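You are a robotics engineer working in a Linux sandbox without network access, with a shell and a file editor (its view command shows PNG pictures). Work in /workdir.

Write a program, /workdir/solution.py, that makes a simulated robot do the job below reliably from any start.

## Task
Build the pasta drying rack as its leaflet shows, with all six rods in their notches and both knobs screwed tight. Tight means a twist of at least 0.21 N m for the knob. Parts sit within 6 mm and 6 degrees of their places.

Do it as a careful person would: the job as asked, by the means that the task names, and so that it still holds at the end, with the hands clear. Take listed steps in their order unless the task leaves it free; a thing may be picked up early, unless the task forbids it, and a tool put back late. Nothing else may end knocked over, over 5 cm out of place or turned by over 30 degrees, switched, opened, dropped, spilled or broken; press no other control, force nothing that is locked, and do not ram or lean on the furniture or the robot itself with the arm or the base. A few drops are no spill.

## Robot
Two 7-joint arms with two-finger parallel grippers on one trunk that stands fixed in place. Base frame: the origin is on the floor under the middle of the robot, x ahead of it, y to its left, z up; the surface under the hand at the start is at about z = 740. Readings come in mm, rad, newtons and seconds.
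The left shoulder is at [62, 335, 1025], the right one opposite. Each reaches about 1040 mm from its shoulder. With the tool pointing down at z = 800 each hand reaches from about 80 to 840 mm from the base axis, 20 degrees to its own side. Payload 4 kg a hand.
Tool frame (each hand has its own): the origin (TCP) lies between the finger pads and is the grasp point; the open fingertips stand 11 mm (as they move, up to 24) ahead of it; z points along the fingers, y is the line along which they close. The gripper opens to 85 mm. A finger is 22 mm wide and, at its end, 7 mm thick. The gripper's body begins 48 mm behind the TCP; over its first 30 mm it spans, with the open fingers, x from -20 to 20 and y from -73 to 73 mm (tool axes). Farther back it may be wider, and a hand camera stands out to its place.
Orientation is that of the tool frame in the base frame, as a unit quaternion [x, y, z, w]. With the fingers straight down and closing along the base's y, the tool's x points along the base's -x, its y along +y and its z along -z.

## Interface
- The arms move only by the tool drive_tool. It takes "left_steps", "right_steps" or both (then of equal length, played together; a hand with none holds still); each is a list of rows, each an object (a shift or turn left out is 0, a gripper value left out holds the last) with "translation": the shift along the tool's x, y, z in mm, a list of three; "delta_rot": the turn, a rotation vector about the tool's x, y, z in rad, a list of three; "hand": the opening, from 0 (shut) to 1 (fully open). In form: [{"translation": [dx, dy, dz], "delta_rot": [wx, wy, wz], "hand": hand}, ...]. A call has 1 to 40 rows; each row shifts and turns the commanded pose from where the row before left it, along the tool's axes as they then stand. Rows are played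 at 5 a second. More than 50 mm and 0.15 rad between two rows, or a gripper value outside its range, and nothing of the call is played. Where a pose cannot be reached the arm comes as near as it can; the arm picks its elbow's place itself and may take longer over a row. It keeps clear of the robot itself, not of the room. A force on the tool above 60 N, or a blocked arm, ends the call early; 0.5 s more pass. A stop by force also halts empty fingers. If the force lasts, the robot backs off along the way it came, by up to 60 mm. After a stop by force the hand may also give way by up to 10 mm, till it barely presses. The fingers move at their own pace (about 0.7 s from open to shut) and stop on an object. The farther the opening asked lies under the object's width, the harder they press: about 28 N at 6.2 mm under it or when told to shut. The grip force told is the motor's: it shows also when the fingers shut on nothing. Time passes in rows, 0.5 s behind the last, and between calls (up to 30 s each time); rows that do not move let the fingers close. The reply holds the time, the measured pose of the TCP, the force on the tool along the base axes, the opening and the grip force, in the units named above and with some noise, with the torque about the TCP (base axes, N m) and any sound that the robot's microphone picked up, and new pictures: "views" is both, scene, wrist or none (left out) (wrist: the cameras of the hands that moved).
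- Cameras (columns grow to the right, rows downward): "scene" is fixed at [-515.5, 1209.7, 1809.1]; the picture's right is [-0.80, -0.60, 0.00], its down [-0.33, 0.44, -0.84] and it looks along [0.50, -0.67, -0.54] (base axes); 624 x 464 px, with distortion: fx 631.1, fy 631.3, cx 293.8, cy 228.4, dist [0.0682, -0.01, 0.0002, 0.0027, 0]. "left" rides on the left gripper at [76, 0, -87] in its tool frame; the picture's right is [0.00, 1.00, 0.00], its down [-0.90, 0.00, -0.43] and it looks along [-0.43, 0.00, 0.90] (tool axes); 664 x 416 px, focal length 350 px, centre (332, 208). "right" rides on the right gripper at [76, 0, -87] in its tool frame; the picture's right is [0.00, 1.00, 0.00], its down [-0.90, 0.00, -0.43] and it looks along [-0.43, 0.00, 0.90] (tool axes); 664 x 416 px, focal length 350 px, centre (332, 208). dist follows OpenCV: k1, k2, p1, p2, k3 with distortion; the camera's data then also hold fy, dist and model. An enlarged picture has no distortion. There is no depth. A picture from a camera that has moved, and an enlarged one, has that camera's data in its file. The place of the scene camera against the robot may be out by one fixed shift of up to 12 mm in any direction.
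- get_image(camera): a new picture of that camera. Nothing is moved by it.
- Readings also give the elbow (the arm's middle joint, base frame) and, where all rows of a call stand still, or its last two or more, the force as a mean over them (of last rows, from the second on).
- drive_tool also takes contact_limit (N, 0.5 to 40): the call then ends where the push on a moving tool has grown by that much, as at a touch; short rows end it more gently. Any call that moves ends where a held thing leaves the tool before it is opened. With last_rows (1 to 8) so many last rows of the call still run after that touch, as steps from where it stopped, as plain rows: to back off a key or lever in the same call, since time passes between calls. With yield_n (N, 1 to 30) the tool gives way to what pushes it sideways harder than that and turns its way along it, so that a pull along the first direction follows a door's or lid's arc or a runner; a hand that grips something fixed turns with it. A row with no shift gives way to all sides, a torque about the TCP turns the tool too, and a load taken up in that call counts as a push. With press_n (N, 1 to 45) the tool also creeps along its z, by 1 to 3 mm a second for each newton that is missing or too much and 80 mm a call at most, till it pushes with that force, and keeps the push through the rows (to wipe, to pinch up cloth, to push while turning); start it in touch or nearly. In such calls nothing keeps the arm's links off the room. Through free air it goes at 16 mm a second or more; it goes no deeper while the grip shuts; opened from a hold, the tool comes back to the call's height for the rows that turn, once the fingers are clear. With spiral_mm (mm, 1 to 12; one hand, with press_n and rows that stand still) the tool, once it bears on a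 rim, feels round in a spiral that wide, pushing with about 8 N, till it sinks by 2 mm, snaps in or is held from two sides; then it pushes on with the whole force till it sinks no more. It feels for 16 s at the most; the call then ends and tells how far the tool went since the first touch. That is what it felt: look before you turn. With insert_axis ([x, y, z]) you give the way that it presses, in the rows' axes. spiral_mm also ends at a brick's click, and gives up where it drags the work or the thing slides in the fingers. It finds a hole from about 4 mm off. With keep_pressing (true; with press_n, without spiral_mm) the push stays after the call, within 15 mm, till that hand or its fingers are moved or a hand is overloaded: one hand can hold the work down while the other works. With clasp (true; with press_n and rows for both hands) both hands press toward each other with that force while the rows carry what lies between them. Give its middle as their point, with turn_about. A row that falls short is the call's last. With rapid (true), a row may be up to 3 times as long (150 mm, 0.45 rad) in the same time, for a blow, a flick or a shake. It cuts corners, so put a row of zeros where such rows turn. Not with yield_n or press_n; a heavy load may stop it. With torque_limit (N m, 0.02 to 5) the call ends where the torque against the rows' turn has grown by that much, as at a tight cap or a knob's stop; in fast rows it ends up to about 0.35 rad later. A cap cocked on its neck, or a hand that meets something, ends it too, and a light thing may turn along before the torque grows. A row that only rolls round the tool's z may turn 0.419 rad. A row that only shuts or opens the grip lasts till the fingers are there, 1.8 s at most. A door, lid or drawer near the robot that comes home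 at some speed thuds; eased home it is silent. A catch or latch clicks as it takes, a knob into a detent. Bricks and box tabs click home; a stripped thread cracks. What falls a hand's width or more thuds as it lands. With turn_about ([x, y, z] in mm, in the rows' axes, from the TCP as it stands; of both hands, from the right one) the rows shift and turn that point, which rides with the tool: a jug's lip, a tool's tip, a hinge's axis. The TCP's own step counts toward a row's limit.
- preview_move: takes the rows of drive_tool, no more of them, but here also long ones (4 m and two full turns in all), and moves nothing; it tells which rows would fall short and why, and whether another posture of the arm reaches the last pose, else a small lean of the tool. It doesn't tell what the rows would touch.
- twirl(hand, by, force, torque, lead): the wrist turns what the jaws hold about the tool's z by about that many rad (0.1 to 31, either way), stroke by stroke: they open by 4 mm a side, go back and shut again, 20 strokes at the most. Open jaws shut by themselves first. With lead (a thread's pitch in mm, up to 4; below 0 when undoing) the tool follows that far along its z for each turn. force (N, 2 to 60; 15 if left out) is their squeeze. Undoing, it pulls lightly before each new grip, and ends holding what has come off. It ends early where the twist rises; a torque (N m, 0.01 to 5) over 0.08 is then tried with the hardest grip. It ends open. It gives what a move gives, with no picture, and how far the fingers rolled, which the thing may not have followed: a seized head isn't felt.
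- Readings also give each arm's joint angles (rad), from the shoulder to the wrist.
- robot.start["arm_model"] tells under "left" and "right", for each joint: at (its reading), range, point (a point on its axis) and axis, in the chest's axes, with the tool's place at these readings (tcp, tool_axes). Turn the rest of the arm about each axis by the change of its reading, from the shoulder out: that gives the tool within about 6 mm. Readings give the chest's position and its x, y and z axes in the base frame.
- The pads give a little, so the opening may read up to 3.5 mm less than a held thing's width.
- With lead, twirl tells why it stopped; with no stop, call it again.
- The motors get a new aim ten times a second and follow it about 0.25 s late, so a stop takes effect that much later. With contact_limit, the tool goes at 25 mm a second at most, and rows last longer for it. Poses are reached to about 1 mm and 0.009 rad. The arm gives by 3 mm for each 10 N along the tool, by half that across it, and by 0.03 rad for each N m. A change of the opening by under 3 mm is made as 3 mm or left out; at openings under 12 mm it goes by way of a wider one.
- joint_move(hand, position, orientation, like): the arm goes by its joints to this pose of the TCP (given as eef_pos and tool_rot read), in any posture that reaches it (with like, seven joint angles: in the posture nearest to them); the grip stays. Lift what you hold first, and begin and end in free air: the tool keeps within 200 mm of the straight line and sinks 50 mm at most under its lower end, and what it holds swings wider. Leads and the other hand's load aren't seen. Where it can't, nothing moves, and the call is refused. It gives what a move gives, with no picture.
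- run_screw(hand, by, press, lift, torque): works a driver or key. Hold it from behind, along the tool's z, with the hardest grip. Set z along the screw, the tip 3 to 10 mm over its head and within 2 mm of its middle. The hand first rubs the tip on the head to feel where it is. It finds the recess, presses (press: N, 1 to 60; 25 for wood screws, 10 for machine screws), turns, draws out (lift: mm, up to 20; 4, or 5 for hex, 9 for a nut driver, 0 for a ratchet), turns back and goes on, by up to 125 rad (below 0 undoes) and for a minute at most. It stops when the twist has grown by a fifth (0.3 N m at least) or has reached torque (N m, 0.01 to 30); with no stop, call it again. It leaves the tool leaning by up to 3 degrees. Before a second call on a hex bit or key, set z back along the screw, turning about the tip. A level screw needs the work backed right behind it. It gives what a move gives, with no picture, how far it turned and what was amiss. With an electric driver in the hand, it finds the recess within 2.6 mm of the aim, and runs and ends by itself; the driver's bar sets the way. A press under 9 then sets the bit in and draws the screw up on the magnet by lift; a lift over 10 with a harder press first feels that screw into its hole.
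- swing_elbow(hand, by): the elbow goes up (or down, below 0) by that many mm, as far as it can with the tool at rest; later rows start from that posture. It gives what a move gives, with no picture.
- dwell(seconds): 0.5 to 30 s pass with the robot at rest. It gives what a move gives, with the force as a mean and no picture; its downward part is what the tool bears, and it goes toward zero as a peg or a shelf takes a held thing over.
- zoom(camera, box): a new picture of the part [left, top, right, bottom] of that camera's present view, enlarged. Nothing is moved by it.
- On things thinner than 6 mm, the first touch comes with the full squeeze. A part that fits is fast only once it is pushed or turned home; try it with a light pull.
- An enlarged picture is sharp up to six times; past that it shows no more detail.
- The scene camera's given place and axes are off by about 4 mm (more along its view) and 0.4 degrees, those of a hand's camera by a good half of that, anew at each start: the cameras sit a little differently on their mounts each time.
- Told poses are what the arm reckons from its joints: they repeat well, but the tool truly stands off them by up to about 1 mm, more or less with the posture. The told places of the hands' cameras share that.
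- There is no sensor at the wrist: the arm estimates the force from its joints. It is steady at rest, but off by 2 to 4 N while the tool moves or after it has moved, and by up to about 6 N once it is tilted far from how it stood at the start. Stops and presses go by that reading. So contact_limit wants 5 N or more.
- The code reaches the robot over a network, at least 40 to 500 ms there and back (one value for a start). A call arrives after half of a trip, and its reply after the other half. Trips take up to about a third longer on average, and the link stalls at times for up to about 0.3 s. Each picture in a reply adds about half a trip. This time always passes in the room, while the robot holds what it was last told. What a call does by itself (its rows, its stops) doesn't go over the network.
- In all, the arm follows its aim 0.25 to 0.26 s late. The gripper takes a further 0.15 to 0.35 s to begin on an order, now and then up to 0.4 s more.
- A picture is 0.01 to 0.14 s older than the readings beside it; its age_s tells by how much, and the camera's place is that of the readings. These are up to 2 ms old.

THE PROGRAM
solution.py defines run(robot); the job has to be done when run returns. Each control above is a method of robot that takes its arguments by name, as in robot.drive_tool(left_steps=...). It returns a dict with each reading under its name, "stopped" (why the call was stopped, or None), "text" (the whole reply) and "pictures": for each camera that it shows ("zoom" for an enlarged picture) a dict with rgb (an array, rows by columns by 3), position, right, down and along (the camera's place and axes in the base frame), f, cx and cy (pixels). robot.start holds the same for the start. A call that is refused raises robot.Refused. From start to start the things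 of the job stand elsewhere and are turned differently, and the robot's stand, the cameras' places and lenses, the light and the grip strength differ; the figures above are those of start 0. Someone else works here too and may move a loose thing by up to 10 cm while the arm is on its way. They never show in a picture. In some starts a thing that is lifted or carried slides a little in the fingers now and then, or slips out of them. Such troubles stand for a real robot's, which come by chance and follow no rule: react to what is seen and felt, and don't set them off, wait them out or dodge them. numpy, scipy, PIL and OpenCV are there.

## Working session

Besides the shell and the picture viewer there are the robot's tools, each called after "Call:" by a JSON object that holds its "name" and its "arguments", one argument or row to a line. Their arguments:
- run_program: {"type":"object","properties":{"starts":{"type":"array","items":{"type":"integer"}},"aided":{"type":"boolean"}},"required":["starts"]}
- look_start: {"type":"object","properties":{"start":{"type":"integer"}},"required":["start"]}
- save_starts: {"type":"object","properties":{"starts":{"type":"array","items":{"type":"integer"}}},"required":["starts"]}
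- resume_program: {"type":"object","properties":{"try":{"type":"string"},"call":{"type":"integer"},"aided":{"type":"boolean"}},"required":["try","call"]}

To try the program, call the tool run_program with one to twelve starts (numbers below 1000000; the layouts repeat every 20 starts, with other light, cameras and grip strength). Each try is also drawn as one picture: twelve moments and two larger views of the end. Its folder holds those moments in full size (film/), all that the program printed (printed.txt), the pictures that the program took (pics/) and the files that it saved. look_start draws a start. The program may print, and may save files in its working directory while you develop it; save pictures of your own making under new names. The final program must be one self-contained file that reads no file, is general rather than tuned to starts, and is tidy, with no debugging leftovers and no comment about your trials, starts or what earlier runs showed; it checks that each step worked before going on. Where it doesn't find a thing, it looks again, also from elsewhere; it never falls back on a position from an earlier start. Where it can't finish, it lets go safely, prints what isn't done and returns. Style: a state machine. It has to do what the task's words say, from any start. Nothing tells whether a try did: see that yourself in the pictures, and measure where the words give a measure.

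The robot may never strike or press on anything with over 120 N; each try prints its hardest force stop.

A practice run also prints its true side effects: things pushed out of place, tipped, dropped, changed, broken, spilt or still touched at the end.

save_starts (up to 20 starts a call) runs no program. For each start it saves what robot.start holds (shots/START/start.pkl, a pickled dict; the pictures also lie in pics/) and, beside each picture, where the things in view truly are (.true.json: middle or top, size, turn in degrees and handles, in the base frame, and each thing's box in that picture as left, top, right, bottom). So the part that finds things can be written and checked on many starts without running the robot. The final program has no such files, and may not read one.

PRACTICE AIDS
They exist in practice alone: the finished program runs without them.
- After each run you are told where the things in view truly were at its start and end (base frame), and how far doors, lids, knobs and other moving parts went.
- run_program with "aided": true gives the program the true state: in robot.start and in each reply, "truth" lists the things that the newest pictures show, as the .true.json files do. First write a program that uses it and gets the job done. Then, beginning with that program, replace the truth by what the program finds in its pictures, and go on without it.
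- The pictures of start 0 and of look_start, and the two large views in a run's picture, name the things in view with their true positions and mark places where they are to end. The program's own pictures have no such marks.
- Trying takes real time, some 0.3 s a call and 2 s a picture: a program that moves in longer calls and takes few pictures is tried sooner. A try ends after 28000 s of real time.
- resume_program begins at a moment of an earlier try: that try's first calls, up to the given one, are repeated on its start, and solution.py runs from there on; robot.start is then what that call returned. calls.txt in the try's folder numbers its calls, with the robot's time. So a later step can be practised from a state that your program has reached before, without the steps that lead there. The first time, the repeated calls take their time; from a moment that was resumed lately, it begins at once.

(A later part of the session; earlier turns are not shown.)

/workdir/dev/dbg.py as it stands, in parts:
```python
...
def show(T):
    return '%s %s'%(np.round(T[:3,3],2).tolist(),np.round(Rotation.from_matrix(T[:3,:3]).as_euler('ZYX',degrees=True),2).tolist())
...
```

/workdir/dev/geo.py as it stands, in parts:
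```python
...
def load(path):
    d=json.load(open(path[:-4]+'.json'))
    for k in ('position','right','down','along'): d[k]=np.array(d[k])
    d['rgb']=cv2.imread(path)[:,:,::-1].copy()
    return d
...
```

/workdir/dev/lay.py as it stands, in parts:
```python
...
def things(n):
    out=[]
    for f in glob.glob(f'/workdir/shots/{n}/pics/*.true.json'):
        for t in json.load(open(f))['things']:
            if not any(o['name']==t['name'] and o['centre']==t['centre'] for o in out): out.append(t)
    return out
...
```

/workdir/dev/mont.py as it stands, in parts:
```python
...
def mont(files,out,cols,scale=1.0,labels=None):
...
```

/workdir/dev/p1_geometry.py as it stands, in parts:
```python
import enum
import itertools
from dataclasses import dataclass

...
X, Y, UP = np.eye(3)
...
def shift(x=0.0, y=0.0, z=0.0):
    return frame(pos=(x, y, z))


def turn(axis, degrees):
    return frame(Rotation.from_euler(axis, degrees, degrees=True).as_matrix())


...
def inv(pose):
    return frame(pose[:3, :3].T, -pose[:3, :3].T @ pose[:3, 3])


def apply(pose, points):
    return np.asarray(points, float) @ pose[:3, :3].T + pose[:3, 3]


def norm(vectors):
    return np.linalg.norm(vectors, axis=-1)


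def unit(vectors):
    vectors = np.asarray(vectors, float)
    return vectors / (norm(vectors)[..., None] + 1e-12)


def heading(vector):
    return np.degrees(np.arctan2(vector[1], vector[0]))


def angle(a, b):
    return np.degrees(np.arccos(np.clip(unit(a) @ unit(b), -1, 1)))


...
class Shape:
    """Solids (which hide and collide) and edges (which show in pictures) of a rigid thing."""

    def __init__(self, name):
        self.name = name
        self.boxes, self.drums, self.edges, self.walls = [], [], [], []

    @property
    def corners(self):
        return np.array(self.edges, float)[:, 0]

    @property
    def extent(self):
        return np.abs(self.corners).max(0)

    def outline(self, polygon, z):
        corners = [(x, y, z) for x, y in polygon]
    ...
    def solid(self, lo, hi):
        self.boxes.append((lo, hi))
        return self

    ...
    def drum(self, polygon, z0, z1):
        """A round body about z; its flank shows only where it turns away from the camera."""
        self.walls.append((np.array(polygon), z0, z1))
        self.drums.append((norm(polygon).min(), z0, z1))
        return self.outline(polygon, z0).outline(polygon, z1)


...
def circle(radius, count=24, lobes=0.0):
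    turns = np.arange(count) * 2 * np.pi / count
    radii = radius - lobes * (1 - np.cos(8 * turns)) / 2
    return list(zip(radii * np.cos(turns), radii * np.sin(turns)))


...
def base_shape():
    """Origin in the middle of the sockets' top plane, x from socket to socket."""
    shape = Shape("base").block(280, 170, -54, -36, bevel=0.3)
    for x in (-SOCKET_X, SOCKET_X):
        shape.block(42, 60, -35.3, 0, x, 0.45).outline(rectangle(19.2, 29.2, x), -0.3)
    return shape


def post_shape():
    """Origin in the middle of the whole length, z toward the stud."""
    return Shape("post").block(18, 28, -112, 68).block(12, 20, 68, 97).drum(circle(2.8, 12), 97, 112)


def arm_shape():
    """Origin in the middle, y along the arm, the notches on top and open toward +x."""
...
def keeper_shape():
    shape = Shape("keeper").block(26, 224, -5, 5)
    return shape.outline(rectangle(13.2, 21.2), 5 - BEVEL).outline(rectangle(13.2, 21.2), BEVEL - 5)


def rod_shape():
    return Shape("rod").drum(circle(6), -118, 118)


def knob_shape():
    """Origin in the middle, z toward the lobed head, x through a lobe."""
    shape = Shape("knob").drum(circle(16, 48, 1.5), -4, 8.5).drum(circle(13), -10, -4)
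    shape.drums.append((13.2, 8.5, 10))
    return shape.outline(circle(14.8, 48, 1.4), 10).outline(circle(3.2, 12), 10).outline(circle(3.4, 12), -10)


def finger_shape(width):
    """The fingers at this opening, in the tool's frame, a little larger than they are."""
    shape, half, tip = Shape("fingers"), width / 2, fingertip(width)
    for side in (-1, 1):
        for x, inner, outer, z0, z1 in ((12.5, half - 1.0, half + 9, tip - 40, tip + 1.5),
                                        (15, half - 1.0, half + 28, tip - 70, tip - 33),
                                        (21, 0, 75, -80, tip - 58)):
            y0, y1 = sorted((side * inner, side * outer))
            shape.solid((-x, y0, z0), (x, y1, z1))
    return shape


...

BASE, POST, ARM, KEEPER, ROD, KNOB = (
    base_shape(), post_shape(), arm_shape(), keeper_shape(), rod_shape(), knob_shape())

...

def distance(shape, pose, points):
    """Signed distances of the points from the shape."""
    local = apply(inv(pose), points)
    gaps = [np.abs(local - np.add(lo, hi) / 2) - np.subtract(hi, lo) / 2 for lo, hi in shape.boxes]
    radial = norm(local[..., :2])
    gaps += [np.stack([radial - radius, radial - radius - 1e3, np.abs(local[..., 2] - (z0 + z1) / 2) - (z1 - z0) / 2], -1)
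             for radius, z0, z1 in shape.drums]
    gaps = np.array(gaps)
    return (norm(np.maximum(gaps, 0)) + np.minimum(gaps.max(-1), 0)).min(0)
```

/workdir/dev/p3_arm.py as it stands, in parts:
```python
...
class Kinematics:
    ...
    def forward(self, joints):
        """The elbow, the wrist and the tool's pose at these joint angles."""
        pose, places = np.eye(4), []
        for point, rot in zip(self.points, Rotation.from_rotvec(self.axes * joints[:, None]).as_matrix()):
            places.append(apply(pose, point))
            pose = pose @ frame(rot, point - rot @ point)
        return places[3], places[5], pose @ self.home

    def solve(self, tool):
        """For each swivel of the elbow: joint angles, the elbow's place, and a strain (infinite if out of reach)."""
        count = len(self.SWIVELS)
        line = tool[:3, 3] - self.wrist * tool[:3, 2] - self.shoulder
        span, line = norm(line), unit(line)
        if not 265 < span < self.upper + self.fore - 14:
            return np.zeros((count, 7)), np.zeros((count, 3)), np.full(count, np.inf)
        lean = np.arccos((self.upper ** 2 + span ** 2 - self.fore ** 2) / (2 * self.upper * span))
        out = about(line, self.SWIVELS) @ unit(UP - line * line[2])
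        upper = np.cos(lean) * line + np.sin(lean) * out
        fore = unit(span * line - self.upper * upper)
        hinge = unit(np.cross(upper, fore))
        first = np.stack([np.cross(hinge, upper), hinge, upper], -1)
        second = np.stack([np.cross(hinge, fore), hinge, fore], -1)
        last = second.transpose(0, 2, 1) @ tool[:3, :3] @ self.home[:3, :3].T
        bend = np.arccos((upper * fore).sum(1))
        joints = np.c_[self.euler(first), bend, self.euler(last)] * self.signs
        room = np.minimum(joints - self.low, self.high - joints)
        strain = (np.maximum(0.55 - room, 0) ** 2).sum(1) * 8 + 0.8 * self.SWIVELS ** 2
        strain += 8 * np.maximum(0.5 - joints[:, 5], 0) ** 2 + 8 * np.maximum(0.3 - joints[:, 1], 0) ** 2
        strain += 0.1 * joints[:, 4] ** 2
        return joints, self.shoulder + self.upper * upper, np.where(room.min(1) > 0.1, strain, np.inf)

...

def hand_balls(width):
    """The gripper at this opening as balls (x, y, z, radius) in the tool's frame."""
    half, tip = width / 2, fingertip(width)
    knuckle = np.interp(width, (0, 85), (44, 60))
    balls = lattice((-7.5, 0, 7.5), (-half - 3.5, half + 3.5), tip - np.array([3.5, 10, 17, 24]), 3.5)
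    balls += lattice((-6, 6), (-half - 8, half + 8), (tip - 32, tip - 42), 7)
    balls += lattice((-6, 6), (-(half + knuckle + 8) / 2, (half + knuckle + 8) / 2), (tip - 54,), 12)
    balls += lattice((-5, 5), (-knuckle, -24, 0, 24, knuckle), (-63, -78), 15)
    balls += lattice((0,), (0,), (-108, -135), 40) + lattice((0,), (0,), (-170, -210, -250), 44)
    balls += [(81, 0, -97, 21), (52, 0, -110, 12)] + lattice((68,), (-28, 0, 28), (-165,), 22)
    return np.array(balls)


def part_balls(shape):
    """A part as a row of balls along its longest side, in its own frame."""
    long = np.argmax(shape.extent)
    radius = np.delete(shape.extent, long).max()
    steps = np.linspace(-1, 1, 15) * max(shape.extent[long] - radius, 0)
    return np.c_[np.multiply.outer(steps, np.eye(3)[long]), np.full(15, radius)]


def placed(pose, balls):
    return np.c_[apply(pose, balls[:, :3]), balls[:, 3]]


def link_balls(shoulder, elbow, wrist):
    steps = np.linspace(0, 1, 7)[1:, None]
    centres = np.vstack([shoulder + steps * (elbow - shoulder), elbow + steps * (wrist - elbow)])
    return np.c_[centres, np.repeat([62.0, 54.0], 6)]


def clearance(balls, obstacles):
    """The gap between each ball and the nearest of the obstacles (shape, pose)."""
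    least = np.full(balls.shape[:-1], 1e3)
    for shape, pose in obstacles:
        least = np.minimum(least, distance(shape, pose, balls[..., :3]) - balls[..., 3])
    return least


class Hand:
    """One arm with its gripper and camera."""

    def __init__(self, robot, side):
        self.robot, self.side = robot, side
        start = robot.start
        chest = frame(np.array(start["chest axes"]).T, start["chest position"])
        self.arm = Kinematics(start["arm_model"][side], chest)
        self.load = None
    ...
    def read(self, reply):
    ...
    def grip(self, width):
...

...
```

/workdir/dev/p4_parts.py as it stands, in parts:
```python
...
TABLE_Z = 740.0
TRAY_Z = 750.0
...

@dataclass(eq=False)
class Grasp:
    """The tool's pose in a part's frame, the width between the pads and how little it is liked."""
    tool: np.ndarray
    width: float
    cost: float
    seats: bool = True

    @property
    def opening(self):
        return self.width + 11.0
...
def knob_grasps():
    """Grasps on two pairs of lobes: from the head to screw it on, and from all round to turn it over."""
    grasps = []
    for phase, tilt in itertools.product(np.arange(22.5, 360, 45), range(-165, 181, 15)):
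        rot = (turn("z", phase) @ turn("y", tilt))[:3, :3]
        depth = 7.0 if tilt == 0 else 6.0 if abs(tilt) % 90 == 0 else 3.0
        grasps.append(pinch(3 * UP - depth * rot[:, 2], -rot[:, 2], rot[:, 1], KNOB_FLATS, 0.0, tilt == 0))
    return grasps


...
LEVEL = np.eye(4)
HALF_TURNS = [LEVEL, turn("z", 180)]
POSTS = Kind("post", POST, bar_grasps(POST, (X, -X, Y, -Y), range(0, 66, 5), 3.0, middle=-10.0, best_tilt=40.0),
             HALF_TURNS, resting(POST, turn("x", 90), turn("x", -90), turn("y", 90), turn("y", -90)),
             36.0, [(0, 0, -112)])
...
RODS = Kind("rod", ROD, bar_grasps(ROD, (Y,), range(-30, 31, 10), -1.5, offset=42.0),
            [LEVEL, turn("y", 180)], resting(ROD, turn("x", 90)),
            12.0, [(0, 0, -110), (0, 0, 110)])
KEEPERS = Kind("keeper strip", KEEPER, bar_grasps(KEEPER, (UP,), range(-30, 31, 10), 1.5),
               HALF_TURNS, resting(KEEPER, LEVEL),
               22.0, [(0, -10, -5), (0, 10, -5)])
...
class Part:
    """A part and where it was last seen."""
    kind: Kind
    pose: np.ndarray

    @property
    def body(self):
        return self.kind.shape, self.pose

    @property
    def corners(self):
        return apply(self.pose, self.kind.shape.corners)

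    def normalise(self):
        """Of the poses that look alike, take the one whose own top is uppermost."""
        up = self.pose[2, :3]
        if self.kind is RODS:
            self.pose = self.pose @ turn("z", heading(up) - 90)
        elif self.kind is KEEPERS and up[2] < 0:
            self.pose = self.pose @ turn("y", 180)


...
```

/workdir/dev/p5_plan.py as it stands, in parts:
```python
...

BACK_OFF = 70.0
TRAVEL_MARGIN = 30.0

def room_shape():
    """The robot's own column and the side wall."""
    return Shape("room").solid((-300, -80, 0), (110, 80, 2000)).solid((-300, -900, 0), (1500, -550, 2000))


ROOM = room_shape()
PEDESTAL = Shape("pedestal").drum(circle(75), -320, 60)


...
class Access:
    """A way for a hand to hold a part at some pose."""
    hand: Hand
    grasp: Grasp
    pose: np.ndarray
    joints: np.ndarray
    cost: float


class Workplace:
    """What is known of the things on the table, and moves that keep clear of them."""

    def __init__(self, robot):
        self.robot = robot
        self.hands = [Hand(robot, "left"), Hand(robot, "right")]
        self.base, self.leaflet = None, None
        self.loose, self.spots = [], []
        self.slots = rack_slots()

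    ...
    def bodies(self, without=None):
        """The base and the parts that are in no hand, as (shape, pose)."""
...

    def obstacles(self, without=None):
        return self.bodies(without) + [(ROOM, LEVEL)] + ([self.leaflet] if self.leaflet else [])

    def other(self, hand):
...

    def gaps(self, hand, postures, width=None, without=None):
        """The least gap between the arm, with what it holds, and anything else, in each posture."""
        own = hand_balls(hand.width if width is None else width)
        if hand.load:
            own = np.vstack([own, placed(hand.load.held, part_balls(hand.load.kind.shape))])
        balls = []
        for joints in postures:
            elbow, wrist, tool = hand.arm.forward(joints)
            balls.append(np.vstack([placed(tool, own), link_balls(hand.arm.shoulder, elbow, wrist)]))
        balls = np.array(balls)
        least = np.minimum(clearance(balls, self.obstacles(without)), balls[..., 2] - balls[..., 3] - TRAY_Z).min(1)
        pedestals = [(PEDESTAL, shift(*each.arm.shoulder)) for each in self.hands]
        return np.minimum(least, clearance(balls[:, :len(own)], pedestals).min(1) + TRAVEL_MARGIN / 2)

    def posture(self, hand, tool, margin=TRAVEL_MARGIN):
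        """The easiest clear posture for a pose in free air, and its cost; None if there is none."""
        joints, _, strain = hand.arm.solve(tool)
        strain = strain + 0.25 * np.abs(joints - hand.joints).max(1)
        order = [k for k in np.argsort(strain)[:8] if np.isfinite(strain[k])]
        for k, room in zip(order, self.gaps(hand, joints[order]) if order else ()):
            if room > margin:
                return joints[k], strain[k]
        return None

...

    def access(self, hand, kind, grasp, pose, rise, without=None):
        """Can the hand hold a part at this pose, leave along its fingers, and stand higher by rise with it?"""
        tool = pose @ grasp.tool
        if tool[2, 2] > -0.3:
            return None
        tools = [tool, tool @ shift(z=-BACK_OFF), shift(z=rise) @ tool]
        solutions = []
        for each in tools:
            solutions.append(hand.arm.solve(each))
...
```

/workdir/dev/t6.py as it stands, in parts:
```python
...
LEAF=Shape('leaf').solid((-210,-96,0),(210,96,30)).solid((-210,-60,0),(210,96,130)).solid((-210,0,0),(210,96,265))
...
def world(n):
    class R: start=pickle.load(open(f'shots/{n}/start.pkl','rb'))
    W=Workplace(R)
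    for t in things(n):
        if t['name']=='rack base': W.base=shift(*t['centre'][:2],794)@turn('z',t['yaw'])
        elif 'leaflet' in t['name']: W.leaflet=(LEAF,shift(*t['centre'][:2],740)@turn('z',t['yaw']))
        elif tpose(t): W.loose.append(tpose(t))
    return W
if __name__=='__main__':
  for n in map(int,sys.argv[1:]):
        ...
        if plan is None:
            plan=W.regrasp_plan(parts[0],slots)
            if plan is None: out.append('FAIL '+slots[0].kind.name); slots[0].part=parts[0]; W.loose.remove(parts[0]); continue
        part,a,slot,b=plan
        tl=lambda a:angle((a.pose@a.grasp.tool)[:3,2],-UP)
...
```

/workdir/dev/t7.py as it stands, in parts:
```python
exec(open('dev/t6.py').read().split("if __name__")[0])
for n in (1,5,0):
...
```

```bash
cd /workdir; python3 - <<'E'
s=open('dev/p1_geometry.py').read()
a=s.index('def distance')
s=s[:a]+'''class Clutter:
    """Things (shape, pose) as a set of boxes, for measuring gaps."""

    def __init__(self, things):
        boxes = [(pose, lo, hi) for shape, pose in things
                 for lo, hi in shape.boxes + [((-r, -r, z0), (r, r, z1)) for r, z0, z1 in shape.drums]]
        poses, lo, hi = (np.array(column, float) for column in zip(*boxes))
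        self.rot, self.half = poses[:, :3, :3], (hi - lo)[:, None] / 2
        self.offset = poses[:, None, :3, 3] @ self.rot + (lo + hi)[:, None] / 2

    def gaps(self, balls):
        """The gap between each ball (x, y, z, radius) and the nearest box."""
        beyond = np.abs(balls.reshape(-1, 4)[:, :3] @ self.rot - self.offset) - self.half
        outside = np.maximum(beyond, 0)
        distance = np.sqrt(np.einsum("ijk,ijk->ij", outside, outside).min(0))
        return distance.reshape(balls.shape[:-1]) - balls[..., 3]
'''
open('dev/p1_geometry.py','w').write(s)
s=open('dev/p3_arm.py').read()
a=s.index('def clearance'); b=s.index('class Hand')
s=s[:a]+s[b:]
s=s.replace("if not 265 < span < self.upper + self.fore - 14:","if not 260 < span < self.upper + self.fore - 9:")
s=s.replace("np.where(room.min(1) > 0.1, strain, np.inf)","np.where(room.min(1) > 0.07, strain, np.inf)")
s=s.replace("def hand_balls(width):","@functools.cache\ndef hand_balls(width):").replace("def part_balls(shape):","@functools.cache\ndef part_balls(shape):")
open('dev/p3_arm.py','w').write(s)
s=open('dev/p1_geometry.py').read()
s=s.replace("import enum\n","import enum\nimport functools\n").replace("    @property\n    def corners","    @functools.cached_property\n    def corners").replace("    @property\n    def extent","    @functools.cached_property\n    def extent")
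open('dev/p1_geometry.py','w').write(s)
s=open('dev/p4_parts.py').read()
s=s.replace("range(0, 66, 5)","range(0, 56, 5)")
open('dev/p4_parts.py','w').write(s)

s=open('dev/p5_plan.py').read()
s=s.replace('''BACK_OFF = 70.0
''','''LIFT = 70.0
''')
s=s.replace('''PEDESTAL = Shape("pedestal").drum(circle(75), -320, 60)
''','''PEDESTAL_RADIUS = 75.0
''')
s=s.replace('''    """A way for a hand to hold a part at some pose."""
    hand: Hand
    grasp: Grasp
    pose: np.ndarray
''','''    """A way for a hand to hold a part at some pose; the empty hand comes and goes by the offset door."""
    hand: Hand
    grasp: Grasp
    pose: np.ndarray
    door: np.ndarray
''')
s=s.replace('''    def obstacles(self, without=None):
        return self.bodies(without) + [(ROOM, LEVEL)] + ([self.leaflet] if self.leaflet else [])
''','''    def clutter(self, without=None):
        return Clutter(self.bodies(without) + [(ROOM, LEVEL)] + ([self.leaflet] if self.leaflet else []))

    def pedestal_gaps(self, balls):
        offsets = [balls[..., :3] - hand.arm.shoulder for hand in self.hands]
        distances = [np.hypot(norm(each[..., :2]), np.maximum(each[..., 2], 0)) for each in offsets]
        return np.minimum(*distances) - PEDESTAL_RADIUS - balls[..., 3]
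''')
a=s.index('    def gaps(self'); b=s.index('    def posture')
s=s[:a]+'''    def gaps(self, hand, postures):
        """The least gap between the arm, with what it holds, and anything else, in each posture."""
        own = hand_balls(round(hand.width))
        if hand.load:
            own = np.vstack([own, placed(hand.load.pose, part_balls(hand.load.kind.shape))])
        balls = []
        for joints in postures:
            elbow, wrist, tool = hand.arm.forward(joints)
            balls.append(np.vstack([placed(tool, own), link_balls(hand.arm.shoulder, elbow, wrist)]))
        balls = np.array(balls)
        least = np.minimum(self.clutter().gaps(balls), balls[..., 2] - balls[..., 3] - TRAY_Z).min(1)
        return np.minimum(least, self.pedestal_gaps(balls[:, :len(own)]).min(1) + TRAVEL_MARGIN / 2)

'''+s[b:]
a=s.index('    def access(self')
s=s[:a]+'''    def access(self, hand, grasp, shape, pose, rise, clutter):
        """Can the hand hold a part at this pose, stand higher by rise with it, and come and go without it?"""
        tool = pose @ grasp.tool
        if tool[2, 2] > -0.3 or abs(tool[2, 1]) > 0.6:
            return None
        joints, elbows, strain = hand.arm.solve(tool)
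        if not np.isfinite(strain).any():
            return None
        heights = apply(pose, shape.corners)[:, 2]
        doors = [LIFT * UP]
        if heights.max() > tool[2, 3] + 40:
            doors = [25 * UP - 45 * unit(tool[:3, 2] * (1, 1, 0)), (heights.max() + 45 - tool[2, 3]) * UP]
        own = hand_balls(grasp.opening)
        fingers = own[:, 3] < 8
        floor = np.where(fingers, min(heights.min() - 4, TRAY_Z), TRAY_Z + 4)
        for door in doors:
            tools = [tool, shift(z=rise) @ tool, shift(*door) @ tool]
            solutions = [(joints, elbows, strain)] + [hand.arm.solve(each) for each in tools[1:]]
            worst = np.max([np.where(np.abs(each[0] - joints).max(1) < 1, each[2], np.inf) for each in solutions], 0)
            if not np.isfinite(worst).any():
                continue
            balls = np.array([placed(each, own) for each in tools])
            room = clutter.gaps(balls) - np.where(fingers, 0.5, 5.0)
            if min(room.min(), (balls[..., 2] - balls[..., 3] - floor).min(), self.pedestal_gaps(balls).min()) < 0:
                continue
            tightness = 2.0 / (1 + room[:, fingers].min()) + 10.0 / (5 + room[:, ~fingers].min())
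            for k in np.argsort(worst)[:4]:
                links = [link_balls(hand.arm.shoulder, solution[1][k], each[:3, 3] - hand.arm.wrist * each[:3, 2])
                         for solution, each in zip(solutions, tools)]
                if np.isfinite(worst[k]) and clutter.gaps(np.array(links)).min() > 20:
                    return Access(hand, grasp, pose, door, joints[k], worst[k] + tightness + grasp.cost / 2)
        return None

    def accesses(self, kind, poses, rise, pairs, clutter):
        """The best access to any of the poses for each of the pairs (hand, grasp) that has one."""
        found = {}
        for pair, pose in itertools.product(pairs, poses):
            access = self.access(*pair, kind.shape, pose, rise, clutter)
            if access and (pair not in found or access.cost < found[pair].cost):
                found[pair] = access
        return found

    def seat_accesses(self, slot, pairs, clutter):
        poses = [self.base @ slot.pose @ twin for twin in slot.kind.twins]
        return self.accesses(slot.kind, poses, slot.kind.entry + 25, [pair for pair in pairs if pair[1].seats], clutter)

    def pick_accesses(self, part):
        pairs = [pair for pair in itertools.product(self.hands, part.kind.grasps) if pair not in part.failed]
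        return self.accesses(part.kind, [part.pose], LIFT, pairs, self.clutter(part))

    def direct_plan(self, parts, slots):
        """The cheapest way to take one of the parts to one of the slots in a single grip."""
        plans = []
        picks = {part: self.pick_accesses(part) for part in parts}
        pairs = list(dict.fromkeys(pair for found in picks.values() for pair in found))
        for slot in slots:
            seats = self.seat_accesses(slot, pairs, self.clutter(parts[0] if len(parts) == 1 else None))
            plans += [Plan(part, found[pair], seats[pair], slot)
                      for part, found in picks.items() for pair in found if pair in seats]
        return min(plans, key=lambda plan: plan.pick.cost + plan.put.cost, default=None)

    def free_rests(self, part):
        """Poses in which the part could be laid down, at the places that others have left free."""
        clutter, balls = self.clutter(part), part_balls(part.kind.shape)
        poses = [spot @ turn("z", yaw) @ rest
                 for spot in self.spots for yaw in range(0, 360, 45) for rest in part.kind.rests]
        return [pose for pose in poses if clutter.gaps(placed(pose, balls)).min() > 12]

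    def regrasp_plan(self, part, slots):
        """The first leg of the shortest chain of picking up and laying down that ends in one of the slots."""
        kind, clutter, rests = part.kind, self.clutter(part), self.free_rests(part)
        pairs = list(itertools.product(self.hands, kind.grasps))
        picks = self.pick_accesses(part)
        first_legs = [self.accesses(kind, [pose], LIFT, picks, clutter) for pose in rests]
        to_go = {}
        for slot in slots:
            for pair, access in self.seat_accesses(slot, pairs, clutter).items():
                to_go[pair] = min(to_go.get(pair, np.inf), access.cost)
        for _ in range(3):
            plans, farther = [], dict(to_go)
            onward = [min((to_go[pair] + access.cost for pair, access
                           in self.accesses(kind, [pose], LIFT, to_go, clutter).items()), default=np.inf)
                      for pose in rests]
            for cost, legs in zip(onward, first_legs):
                plans += [(cost + picks[pair].cost + leg.cost, Plan(part, picks[pair], leg, None))
                          for pair, leg in legs.items() if np.isfinite(cost)]
            if plans:
                return min(plans, key=lambda plan: plan[0])[1]
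            for cost, pose in zip(onward, rests):
                for pair, access in self.accesses(kind, [pose], LIFT, pairs * int(np.isfinite(cost)), clutter).items():
                    farther[pair] = min(farther.get(pair, np.inf), cost + access.cost)
            to_go = farther
        return None
'''
s=s.replace('''class Workplace:''','''@dataclass
class Plan:
    """One carry of a part: into a slot or, without one, to a place where it can be gripped anew."""
    part: Part
    pick: Access
    put: Access
    slot: Slot


class Workplace:''')
open('dev/p5_plan.py','w').write(s)
s=open('dev/p4_parts.py').read()
s=s.replace('''    """A part and where it was last seen."""
    kind: Kind
    pose: np.ndarray
''','''    """A part, where it was last seen, and the (hand, grasp) pairs that failed on it there."""
    kind: Kind
    pose: np.ndarray
    failed: tuple = ()
''')
open('dev/p4_parts.py','w').write(s)
s=open('dev/t6.py').read()
s=s.replace("part,a,slot,b=plan","part,a,slot,b=plan.part,plan.pick,plan.slot,plan.put")
s=s.replace("plan=W.regrasp_plan(parts[0],slots)","plan=W.regrasp_plan(parts[0],slots) or (parts[1:] and W.regrasp_plan(parts[1],slots)) or None")
open('dev/t6.py','w').write(s)
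E
export OMP_NUM_THREADS=1 OPENBLAS_NUM_THREADS=1; (timeout 560 python3 dev/t6.py 0 1 2 3 4 5 6 7 8 9 > /tmp/a.txt &  timeout 560 python3 dev/t6.py 10 11 12 13 14 15 16 17 18 19 > /tmp/b.txt; wait); cat /tmp/a.txt /tmp/b.txt | sed 's/ ro:[lr]0\/0([01])//g'
```

```text
0 po:l35/55(2) *po:l35/35(2) po:r35/55(2) no:l0/0(1) no:l0/0(1) ro:l10/10(2) ro:l10/10(2) ke:r0/0(1) ke:r0/0(1) kn:r0/0(1) *kn:l45/45(0) 3s kn:l0/0(1) 7s
1 po:l45/45(4) FAIL post no:l0/0(1) no:l0/0(1) ro:l10/10(2) ro:l10/10(2) ke:r0/0(1) ke:l0/0(1) kn:l0/0(2) *kn:l45/45(1) kn:l0/0(1) 5s
2 po:l45/45(4) *po:l35/35(2) po:l50/40(5) no:l0/0(1) no:l0/0(1) ro:l10/10(2) ro:l10/10(2) ke:r0/0(1) ke:l10/10(1) *kn:l45/45(0) kn:l0/0(1) *kn:l45/45(0) kn:l0/0(1) 8s
3 po:l45/45(3) po:l45/45(4) no:l0/0(1) no:l0/0(2) ro:l10/10(2) ke:l0/0(1) ke:l0/0(1) *kn:l45/45(0) kn:l0/0(1) *kn:l30/60(1) kn:l0/0(1) 5s
4 po:l40/50(2) po:l35/55(2) no:l0/0(1) no:l0/0(1) ro:l10/10(2) ke:l0/0(1) ke:r0/0(1) *kn:l45/45(0) kn:l0/0(1) *kn:l45/45(1) 5s *kn:l45/45(1) kn:l0/0(1) 11s
5 po:l30/60(3) FAIL post no:l0/0(0) no:l0/0(1) ke:r0/0(1) ke:l0/0(1) kn:l0/0(1) *kn:l60/60(2) 7s *kn:l0/0(1) *kn:l30/60(1) kn:l0/0(1) 14s
6 po:l35/55(2) po:l45/45(5) no:l0/0(1) no:l0/0(1) ke:r0/0(1) ke:l0/0(1) kn:l0/0(1) *kn:l45/45(0) kn:l0/0(1) 3s
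7 FAIL post FAIL post no:l0/0(0) no:l0/0(1) ro:l10/10(2) ro:l10/10(2) ke:l0/0(1) ke:l0/0(1) FAIL knob FAIL knob 6s
8 po:l40/50(2) po:l40/50(3) no:l0/0(1) no:l0/0(1) ke:l0/0(1) ke:r0/0(1) *kn:l45/45(1) kn:l0/0(1) *kn:l45/45(0) kn:l0/0(1) 6s
9 po:l40/50(2) *po:l35/35(2) po:l45/45(4) no:l0/0(1) no:l0/0(1) ro:l10/10(2) ke:l0/0(1) ke:r0/0(1) kn:l0/0(3) *kn:l30/30(1) 7s *kn:l45/45(0) kn:l0/0(1) 11s
10 po:l45/45(4) po:l50/40(5) no:l0/0(1) no:l0/0(1) ro:l10/10(2) ke:l0/0(1) ke:l0/0(1) kn:l0/0(2) FAIL knob 21s
11 po:l40/50(2) po:l35/55(1) no:l0/0(1) no:l0/0(1) ke:l0/0(1) ke:r0/0(1) *kn:l45/45(0) kn:l0/0(1) *kn:l45/45(0) kn:l0/0(1) 5s
12 po:l50/40(5) *po:l35/35(3) po:l50/40(5) no:l0/0(1) no:l0/0(1) ro:l10/10(2) ro:l10/10(2) ke:r0/0(1) ke:l0/0(1) *kn:l60/30(0) kn:l0/0(1) 4s
13 po:l50/40(6) po:l55/35(5) no:l0/0(1) no:l0/0(1) ro:l10/10(2) ro:l10/10(2) ro:l10/10(2) ke:r0/0(1) ke:l10/10(2) kn:l0/0(2) *kn:l45/45(0) kn:l0/0(1) 4s
14 po:l40/50(2) po:l50/40(3) no:l0/0(1) no:l0/0(1) ro:l10/10(2) ke:l0/0(1) ke:r0/0(1) *kn:l45/45(0) kn:l0/0(1) 5s
15 po:l40/50(2) po:l40/50(1) no:l0/0(1) no:l0/0(1) ro:l10/10(2) ke:l0/0(1) ke:r0/0(1) kn:l0/0(1) kn:l0/0(3) 4s
16 po:l40/50(2) po:l40/50(3) no:l0/0(1) no:l0/0(1) ro:l10/10(2) ke:l0/0(1) ke:r0/0(1) kn:l0/0(1) kn:l0/0(1) 3s
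17 po:l45/45(4) po:l55/35(5) no:l0/0(1) no:l0/0(1) ro:l10/10(2) ro:l10/10(2) ke:r0/0(1) ke:r0/0(1) *kn:l45/45(1) kn:l0/0(1) *kn:l45/45(0) kn:l0/0(1) 6s
18 po:l25/65(3) po:l25/65(3) no:l0/0(1) no:l0/0(1) ro:l10/10(2) ke:r0/0(1) ke:r30/30(3) *kn:l30/60(2) kn:l0/0(1) *kn:l45/45(0) kn:l0/0(1) 5s
19 po:l40/50(1) po:l40/50(1) no:l0/0(1) no:l0/0(1) ke:l0/0(1) ke:l0/0(1) kn:l0/0(2) *kn:l45/45(0) kn:l0/0(1) 4s
```

```bash
cd /workdir; cat > dev/t7.py <<'E'
exec(open('dev/t6.py').read().split("if __name__")[0])
W=world(7); L=W.hands[0]; cl=W.clutter()
print(show(W.leaflet[1]))
for slot in W.slots[:2]:
  for g in POSTS.grasps:
    if abs(g.width-18)<1 and g.tool[1,2]<0 and 30<=90-angle(g.tool[:3,2],-UP)+.1<56 and g.tool[2,0]<0:
      for tw in POSTS.twins:
        T=W.base@slot.pose@tw@g.tool; q,e,s=L.arm.solve(T); q2,e2,s2=L.arm.solve(shift(z=61)@T)
        w=T[:3,3]-L.arm.wrist*T[:3,2]
        print(slot.end,round(90-angle(g.tool[:3,2],-UP)),w.round(),'span %d'%norm(w-L.arm.shoulder),'strain %.1f %.1f'%(s.min(),s2.min()),'q6 %.2f'%q[7,5],'gap %.0f'%cl.gaps(placed(T,hand_balls(g.opening))).min(), W.access(L,g,POST,W.base@slot.pose@tw,61,cl) is not None)
for part in [p for p in W.loose if p.kind is POSTS]:
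    print(show(part.pose),[(round(angle((part.pose@g.tool)[:3,2],-UP)),int(g.tool[2,0]>0),h.side[0]) for (h,g) in W.pick_accesses(part)][-4:])
E
python3 dev/t7.py; grep -h -A3 board shots/*/pics/*true.json | grep -o '"name": "[a-z ]*board[^}]*' | sort | uniq | cut -c1-150 | head -8
```

```text
[719.0, 215.0, 740.0] [-82.0, 0.0, 0.0]
0 30 [ 723.  224. 1027.] span 670 strain inf inf q6 2.13 gap 2 False
0 30 [ 158.  263. 1027.] span 117 strain inf inf q6 0.00 gap 58 False
0 35 [ 708.  225. 1051.] span 656 strain inf inf q6 2.02 gap 15 False
0 35 [ 172.  262. 1051.] span 133 strain inf inf q6 0.00 gap 59 False
0 40 [ 691.  226. 1074.] span 641 strain 1.5 inf q6 1.92 gap 33 False
0 40 [ 189.  261. 1074.] span 154 strain inf inf q6 0.00 gap 60 False
0 45 [ 672.  228. 1096.] span 624 strain 0.8 1.6 q6 1.81 gap 55 False
0 45 [ 208.  260. 1096.] span 178 strain inf inf q6 0.00 gap 60 False
0 50 [ 651.  229. 1115.] span 606 strain 0.4 1.0 q6 1.71 gap 61 True
0 50 [ 229.  258. 1115.] span 204 strain inf inf q6 0.00 gap 61 False
0 55 [ 629.  231. 1133.] span 587 strain 0.1 0.5 q6 1.60 gap 62 True
0 55 [ 251.  257. 1133.] span 231 strain inf 2.1 q6 0.00 gap 62 False
1 30 [ 141.   34. 1027.] span 306 strain 1.3 1.2 q6 1.02 gap 39 False
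1 30 [ 706.   -5. 1027.] span 728 strain inf inf q6 0.00 gap 49 False
1 35 [ 156.   33. 1051.] span 313 strain 1.2 1.0 q6 0.90 gap 51 False
1 35 [ 692.   -4. 1051.] span 715 strain inf inf q6 2.21 gap 59 False
1 40 [ 173.   32. 1074.] span 322 strain 1.0 0.7 q6 0.79 gap 60 False
1 40 [ 675.   -3. 1074.] span 700 strain inf inf q6 2.08 gap 60 False
1 45 [ 192.   30. 1096.] span 334 strain 0.8 0.5 q6 0.68 gap 60 True
1 45 [ 656.   -2. 1096.] span 685 strain 1.6 inf q6 1.96 gap 60 False
1 50 [ 213.   29. 1115.] span 349 strain 0.6 0.3 q6 0.59 gap 61 True
1 50 [ 635.   -0. 1115.] span 669 strain 0.9 1.7 q6 1.84 gap 61 False
1 55 [ 235.   27. 1133.] span 365 strain 0.4 0.1 q6 0.52 gap 62 True
1 55 [ 613.    1. 1133.] span 652 strain 0.4 1.0 q6 1.73 gap 62 True
[437.0, 346.0, 764.0] [89.0, 0.0, 90.0] [(30, 1, 'l'), (30, 0, 'l'), (35, 1, 'l'), (35, 0, 'l')]
[438.0, 408.0, 764.0] [89.0, 0.0, 90.0] [(30, 1, 'l'), (30, 0, 'l'), (35, 1, 'l'), (35, 0, 'l')]
"name": "rod board", "centre": [403.0, -173.0, 753.0], "size": [260.0, 330.0, 26.0], "yaw": -93.0, "tilt": 0, "foot_top_z": [740.0, 766.0], "box": [0,
"name": "rod board", "centre": [403.0, -173.0, 753.0], "size": [260.0, 330.0, 26.0], "yaw": -93.0, "tilt": 0, "foot_top_z": [740.0, 766.0], "box": [32
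"name": "rod board", "centre": [403.0, -173.0, 753.0], "size": [260.0, 330.0, 26.0], "yaw": -93.0, "tilt": 0, "foot_top_z": [740.0, 766.0], "box": [42
"name": "rod board", "centre": [408.0, -236.0, 753.0], "size": [260.0, 330.0, 26.0], "yaw": -95.0, "tilt": 0, "foot_top_z": [740.0, 766.0], "box": [0,
"name": "rod board", "centre": [408.0, -236.0, 753.0], "size": [260.0, 330.0, 26.0], "yaw": -95.0, "tilt": 0, "foot_top_z": [740.0, 766.0], "box": [26
"name": "rod board", "centre": [408.0, -236.0, 753.0], "size": [260.0, 330.0, 26.0], "yaw": -95.0, "tilt": 0, "foot_top_z": [740.0, 766.0], "box": [30
"name": "rod board", "centre": [410.0, -153.0, 753.0], "size": [260.0, 330.0, 26.0], "yaw": -90.0, "tilt": 0, "foot_top_z": [740.0, 766.0], "box": [0,
"name": "rod board", "centre": [410.0, -153.0, 753.0], "size": [260.0, 330.0, 26.0], "yaw": -90.0, "tilt": 0, "foot_top_z": [740.0, 766.0], "box": [24
```

```bash
cd /workdir; python3 - <<'E'
import json,numpy as np,cv2,glob,sys
for f in sorted(glob.glob('dev/p[1-5]_*.py'))+['dev/dbg.py']: exec(open(f).read())
sys.path.insert(0,'dev'); from lay import things; from mont import mont
ims=[]
for n in (0,7,9,16):
    c=json.load(open(f'shots/{n}/pics/000_scene.json')); im=cv2.imread(f'shots/{n}/pics/000_scene.png'); im=(255*(im/255.)**.7).astype(np.uint8)
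    R=np.array([c['right'],c['down'],c['along']]); K=np.array([[c['f'],0,c['cx']],[0,c.get('fy',c['f']),c['cy']],[0,0,1]])
    def line(a,b,col):
        p=cv2.projectPoints((np.linspace(a,b,10)-c['position'])@R.T,np.zeros(3),np.zeros(3),K,np.array(c['dist']))[0][:,0]
        cv2.polylines(im,[(p*16).astype(np.int32)],False,col,1,cv2.LINE_AA,4)
    for x in (0,-100): line([x,0,740],[x,0,1500],(0,255,0) if x else (0,255,255))
    t=[t for t in things(n) if 'leaf' in t['name']][0]; T=shift(*t['centre'][:2],740)@turn('z',t['yaw'])
    P=apply(T,[[-210,-96,0],[210,-96,0],[210,38,265],[-210,38,265]])
    for i in range(4): line(P[i],P[(i+1)%4],(0,0,255))
    P=apply(T,[[-210,-96,0],[210,-96,0],[210,96,0],[-210,96,0]])
    for i in range(4): line(P[i],P[(i+1)%4],(255,0,255))
    ims.append(im)
mont(ims,'dev/m1.png',2,1.2)
E
```

```text
(no output)
```

View /workdir/dev/m1.png

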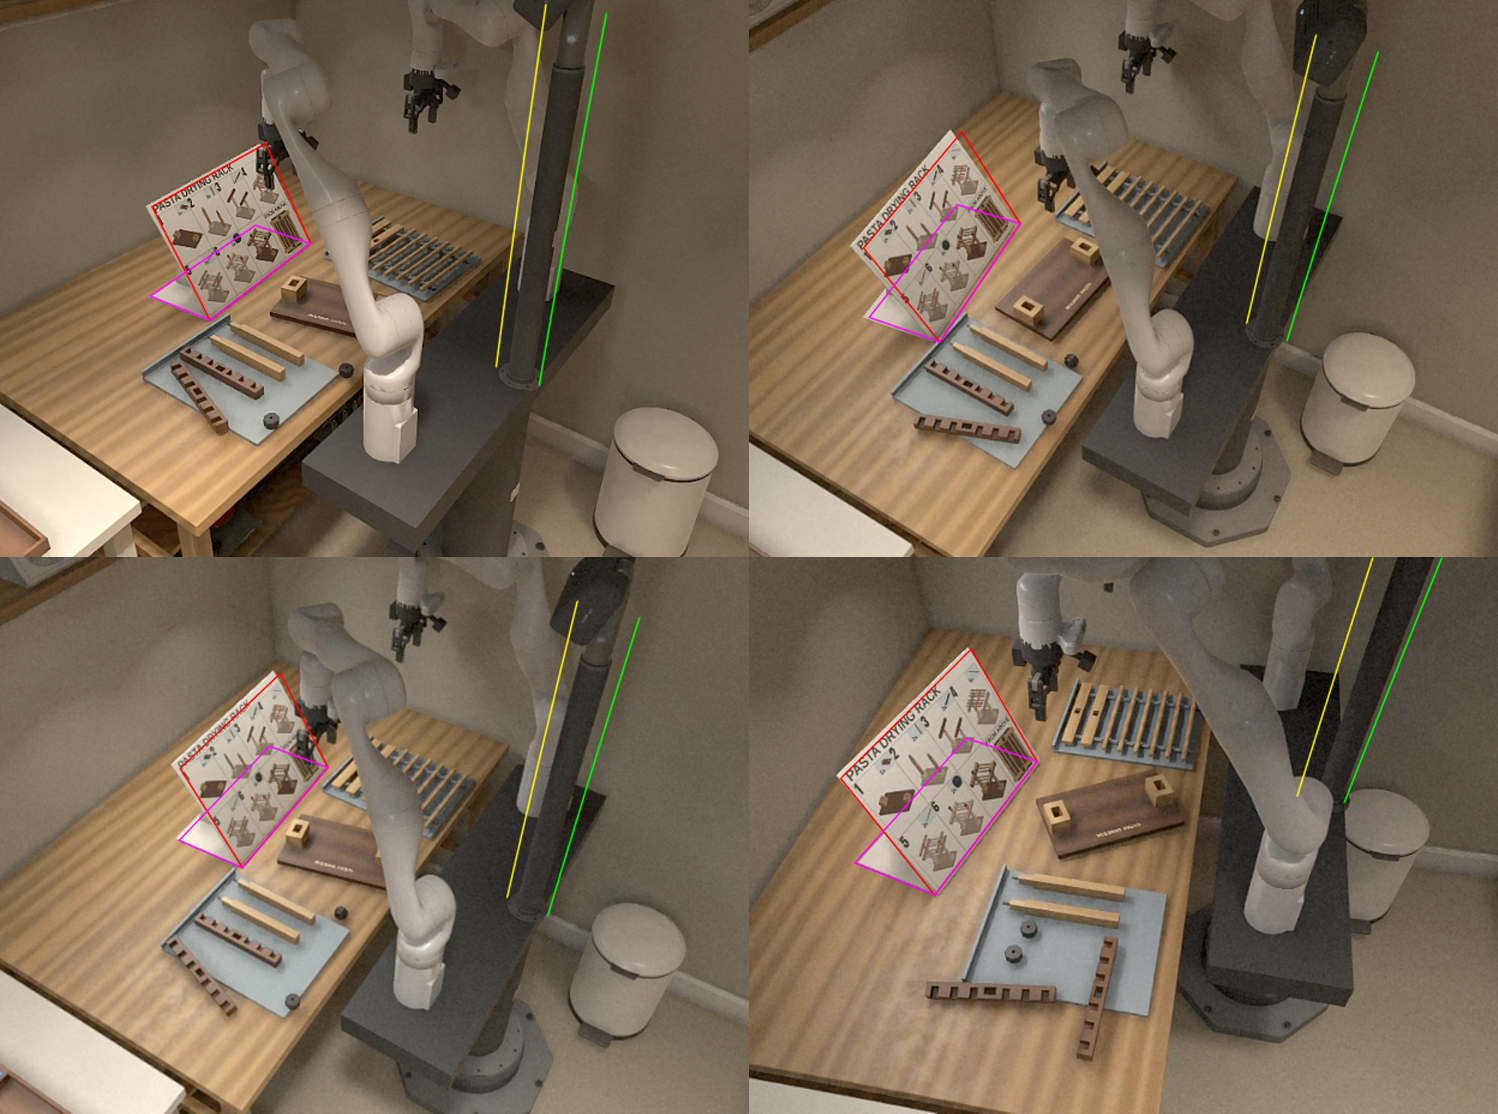

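```bash
cd /workdir; python3 - <<'E'
s=open('dev/p5_plan.py').read()
s=s.replace('''    """The robot's own column and the side wall."""
    return Shape("room").solid((-300, -80, 0), (110, 80, 2000)).solid((-300, -900, 0), (1500, -550, 2000))
''','''    """The robot's own mast with its head, and the side wall."""
    shape = Shape("room").solid((-300, -60, 0), (10, 60, 2000)).solid((-300, -110, 1370), (70, 110, 2000))
    return shape.solid((-300, -900, 0), (1500, -550, 2000))
''')
s=s.replace('''        self.loose, self.spots = [], []
''','''        self.loose, self.trays = [], []
''')
s=s.replace("([self.leaflet] if self.leaflet else []))","([] if self.leaflet is None else [(LEAFLET, self.leaflet)]))")
a=s.index('    def free_rests'); b=s.index('    def regrasp_plan')
s=s[:a]+'''    def ground(self, points):
        """The height of the top under the points; not a number where it has cradles."""
        heights = np.full(len(points), TABLE_Z)
        for tray in self.trays:
            heights[tray.covers(points)] = TRAY_Z if tray.flat else np.nan
        return heights

    def free_rests(self, part):
        """Poses in which the part could be laid down, at a few free and level places that lie well apart."""
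        clutter, balls = self.clutter(part), part_balls(part.kind.shape)
        grid = np.array([(x, y, TRAY_Z + 10, 0) for x in range(330, 600, 20) for y in range(-100, 620, 20)], float)
        rim = np.array([(x, y, 0) for x, y in circle(16, 4)])
        poses, spots = [], []
        for spot in grid[np.argsort(norm(grid[:, :2] - (440, 300)) / 5 - np.minimum(clutter.gaps(grid), 70))]:
            if len(spots) == 7 or any(norm(spot - taken) < 70 for taken in spots):
                continue
            count = len(poses)
            for yaw, rest in itertools.product(range(0, 360, 30), part.kind.rests):
                pose = shift(*spot[:2], self.ground(spot[None, :3])[0]) @ turn("z", yaw) @ rest
                body = placed(pose, balls)
                under = (body[:, None, :3] + rim).reshape(-1, 3)
                if np.ptp(self.ground(under)) == 0 and under[:, 0].min() > 250 and clutter.gaps(body).min() > 14:
                    poses.append(pose)
            if len(poses) > count:
                spots.append(spot)
        return poses

'''+s[b:]
s=s.replace('''                plans += [(cost + picks[pair].cost + leg.cost, Plan''','''                plans += [(cost + picks[pair].cost + leg.cost + leg.pose[2, 3] / 25, Plan''')
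open('dev/p5_plan.py','w').write(s)
s=open('dev/p4_parts.py').read()
s=s.replace("KNOB_FLATS, 0.0, tilt == 0))","KNOB_FLATS,\n                            min(abs(tilt), 45) / 15, tilt == 0))")
s=s.replace('''@dataclass(eq=False)
class Slot:''','''@dataclass
class Tray:
    """One of the blue boards that the parts come on; the one for the rods has cradles."""
    pose: np.ndarray
    half: np.ndarray
    flat: bool

    def covers(self, points):
        return (np.abs(apply(inv(self.pose), points)[:, :2]) < self.half).all(1)


@dataclass(eq=False)
class Slot:''')
open('dev/p4_parts.py','w').write(s)
s=open('dev/p1_geometry.py').read()
s=s.replace('''def finger_shape(width):''','''def leaflet_shape():
    """Origin in the middle of the lower edge, z up along the leaning sheet, y to its back."""
    shape = Shape("leaflet").solid((-212, 0, 0), (212, 70, 305))
    corners = [(-210, 0, 0), (210, 0, 0), (210, 0, 303), (-210, 0, 303)]
    shape.edges += zip(corners, corners[1:] + corners[:1])
    return shape


def finger_shape(width):''')
s=s.replace('''BASE, POST, ARM, KEEPER, ROD, KNOB = (
    base_shape(), post_shape(), arm_shape(), keeper_shape(), rod_shape(), knob_shape())''','''BASE, POST, ARM, KEEPER, ROD, KNOB, LEAFLET = (
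    base_shape(), post_shape(), arm_shape(), keeper_shape(), rod_shape(), knob_shape(), leaflet_shape())''')
open('dev/p1_geometry.py','w').write(s)
s=open('dev/t6.py').read()
s=s.replace("W.leaflet=(LEAF,shift(*t['centre'][:2],740)@turn('z',t['yaw']))","W.leaflet=shift(*t['centre'][:2],740)@turn('z',t['yaw'])@shift(0,-96,0)@turn('x',-29)")
s=s.replace("    return W\n","""    p=min([p for p in W.loose if p.kind is POSTS],key=lambda p:p.pose[1,3]).pose
    W.trays.append(Tray(shift(*p[:2,3],750)@turn('z',heading(p[:3,2]))@shift(-36,98),np.array([165,138]),True))
    r=np.mean([p.pose[:3,3] for p in W.loose if p.kind in (RODS,KEEPERS)],0)
    W.trays.append(Tray(shift(*r),np.array([170,135]),False))
    return W
""")
s='\n'.join(l for l in s.split('\n') if 'W.spots' not in l)
open('dev/t6.py','w').write(s)
E
export OMP_NUM_THREADS=1 OPENBLAS_NUM_THREADS=1; (timeout 560 python3 dev/t6.py 0 1 2 3 4 5 6 7 8 9 > /tmp/a.txt &  timeout 560 python3 dev/t6.py 10 11 12 13 14 15 16 17 18 19 > /tmp/b.txt; wait); cat /tmp/a.txt /tmp/b.txt | sed -E 's/ (ro|no|ke):[lr](0|10)\/(0|10)\([012]\)//g'
```

```text
0 po:l40/50(2) po:l45/45(5) kn:r0/0(1) *kn:r15/15(1) 8s kn:l0/0(1) 11s
1 po:l40/50(2) po:l45/45(4) kn:l0/0(2) *kn:r15/15(2) 6s kn:l0/0(1) 9s
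2 po:l45/45(4) po:l50/40(5) *kn:l15/15(2) 5s kn:l0/0(1) *kn:l30/30(2) 5s kn:l0/0(1) 14s
3 po:l40/50(2) po:l45/45(4) kn:r0/0(1) *kn:l30/60(3) 3s kn:l0/0(1) 6s
4 po:l40/50(2) po:l40/50(1) *kn:l15/15(2) 6s kn:l0/0(1) *kn:l45/45(4) 22s *kn:l60/30(2) 3s kn:l0/0(1) 36s
5 po:l30/60(3) po:l40/50(4) kn:l0/0(1) *kn:r0/0(4) 29s *kn:l60/30(3) 3s kn:l0/0(1) 35s
6 po:l35/55(2) po:l45/45(5) kn:l0/0(1) *kn:l60/30(3) 3s kn:l0/0(1) 6s
7 po:l40/50(3) *po:l40/40(2) po:r40/50(1) *kn:r15/15(4) 25s *kn:r60/30(3) kn:l0/0(1) *kn:l15/15(2) 6s kn:l0/0(1) 40s
8 po:l40/50(2) po:l40/50(3) kn:r0/0(1) *kn:l15/15(2) 5s kn:l0/0(1) 8s
9 po:l40/50(2) po:l40/50(3) kn:l0/0(3) *kn:r0/0(4) 22s *kn:l60/30(2) 3s kn:r0/0(1) 28s
10 po:l40/50(3) po:l50/40(5) kn:l0/0(2) *kn:r15/15(5) 27s *kn:r60/30(4) kn:l0/0(1) 33s
11 po:l40/50(2) po:l40/50(1) *kn:l60/30(3) 3s kn:l0/0(1) *kn:l30/30(3) 6s kn:l0/0(1) 13s
12 po:l40/50(3) po:l50/40(5) *kn:l60/30(2) 3s kn:l0/0(1) 6s
13 po:l40/50(4) po:l50/40(5) kn:l0/0(2) *kn:r15/15(2) 7s kn:l0/0(1) 10s
14 po:l40/50(2) po:l40/50(2) kn:r0/0(1) 3s
15 po:l40/50(2) po:l40/50(1) kn:l0/0(1) kn:l0/0(3) 3s
16 po:l40/50(2) po:l40/50(3) kn:l0/0(1) kn:l0/0(1) 3s
17 po:l40/50(2) po:l45/45(4) *kn:r15/15(1) 8s kn:r0/0(1) *kn:l15/15(2) 7s kn:l0/0(1) 19s
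18 po:l25/65(3) po:l30/60(3) ke:r30/30(3) *kn:r30/60(4) 3s kn:l0/0(1) *kn:l15/15(3) 4s kn:l0/0(1) 11s
19 po:l40/50(1) po:l40/50(1) kn:l0/0(2) *kn:l15/15(2) 7s kn:l0/0(1) 10s
```

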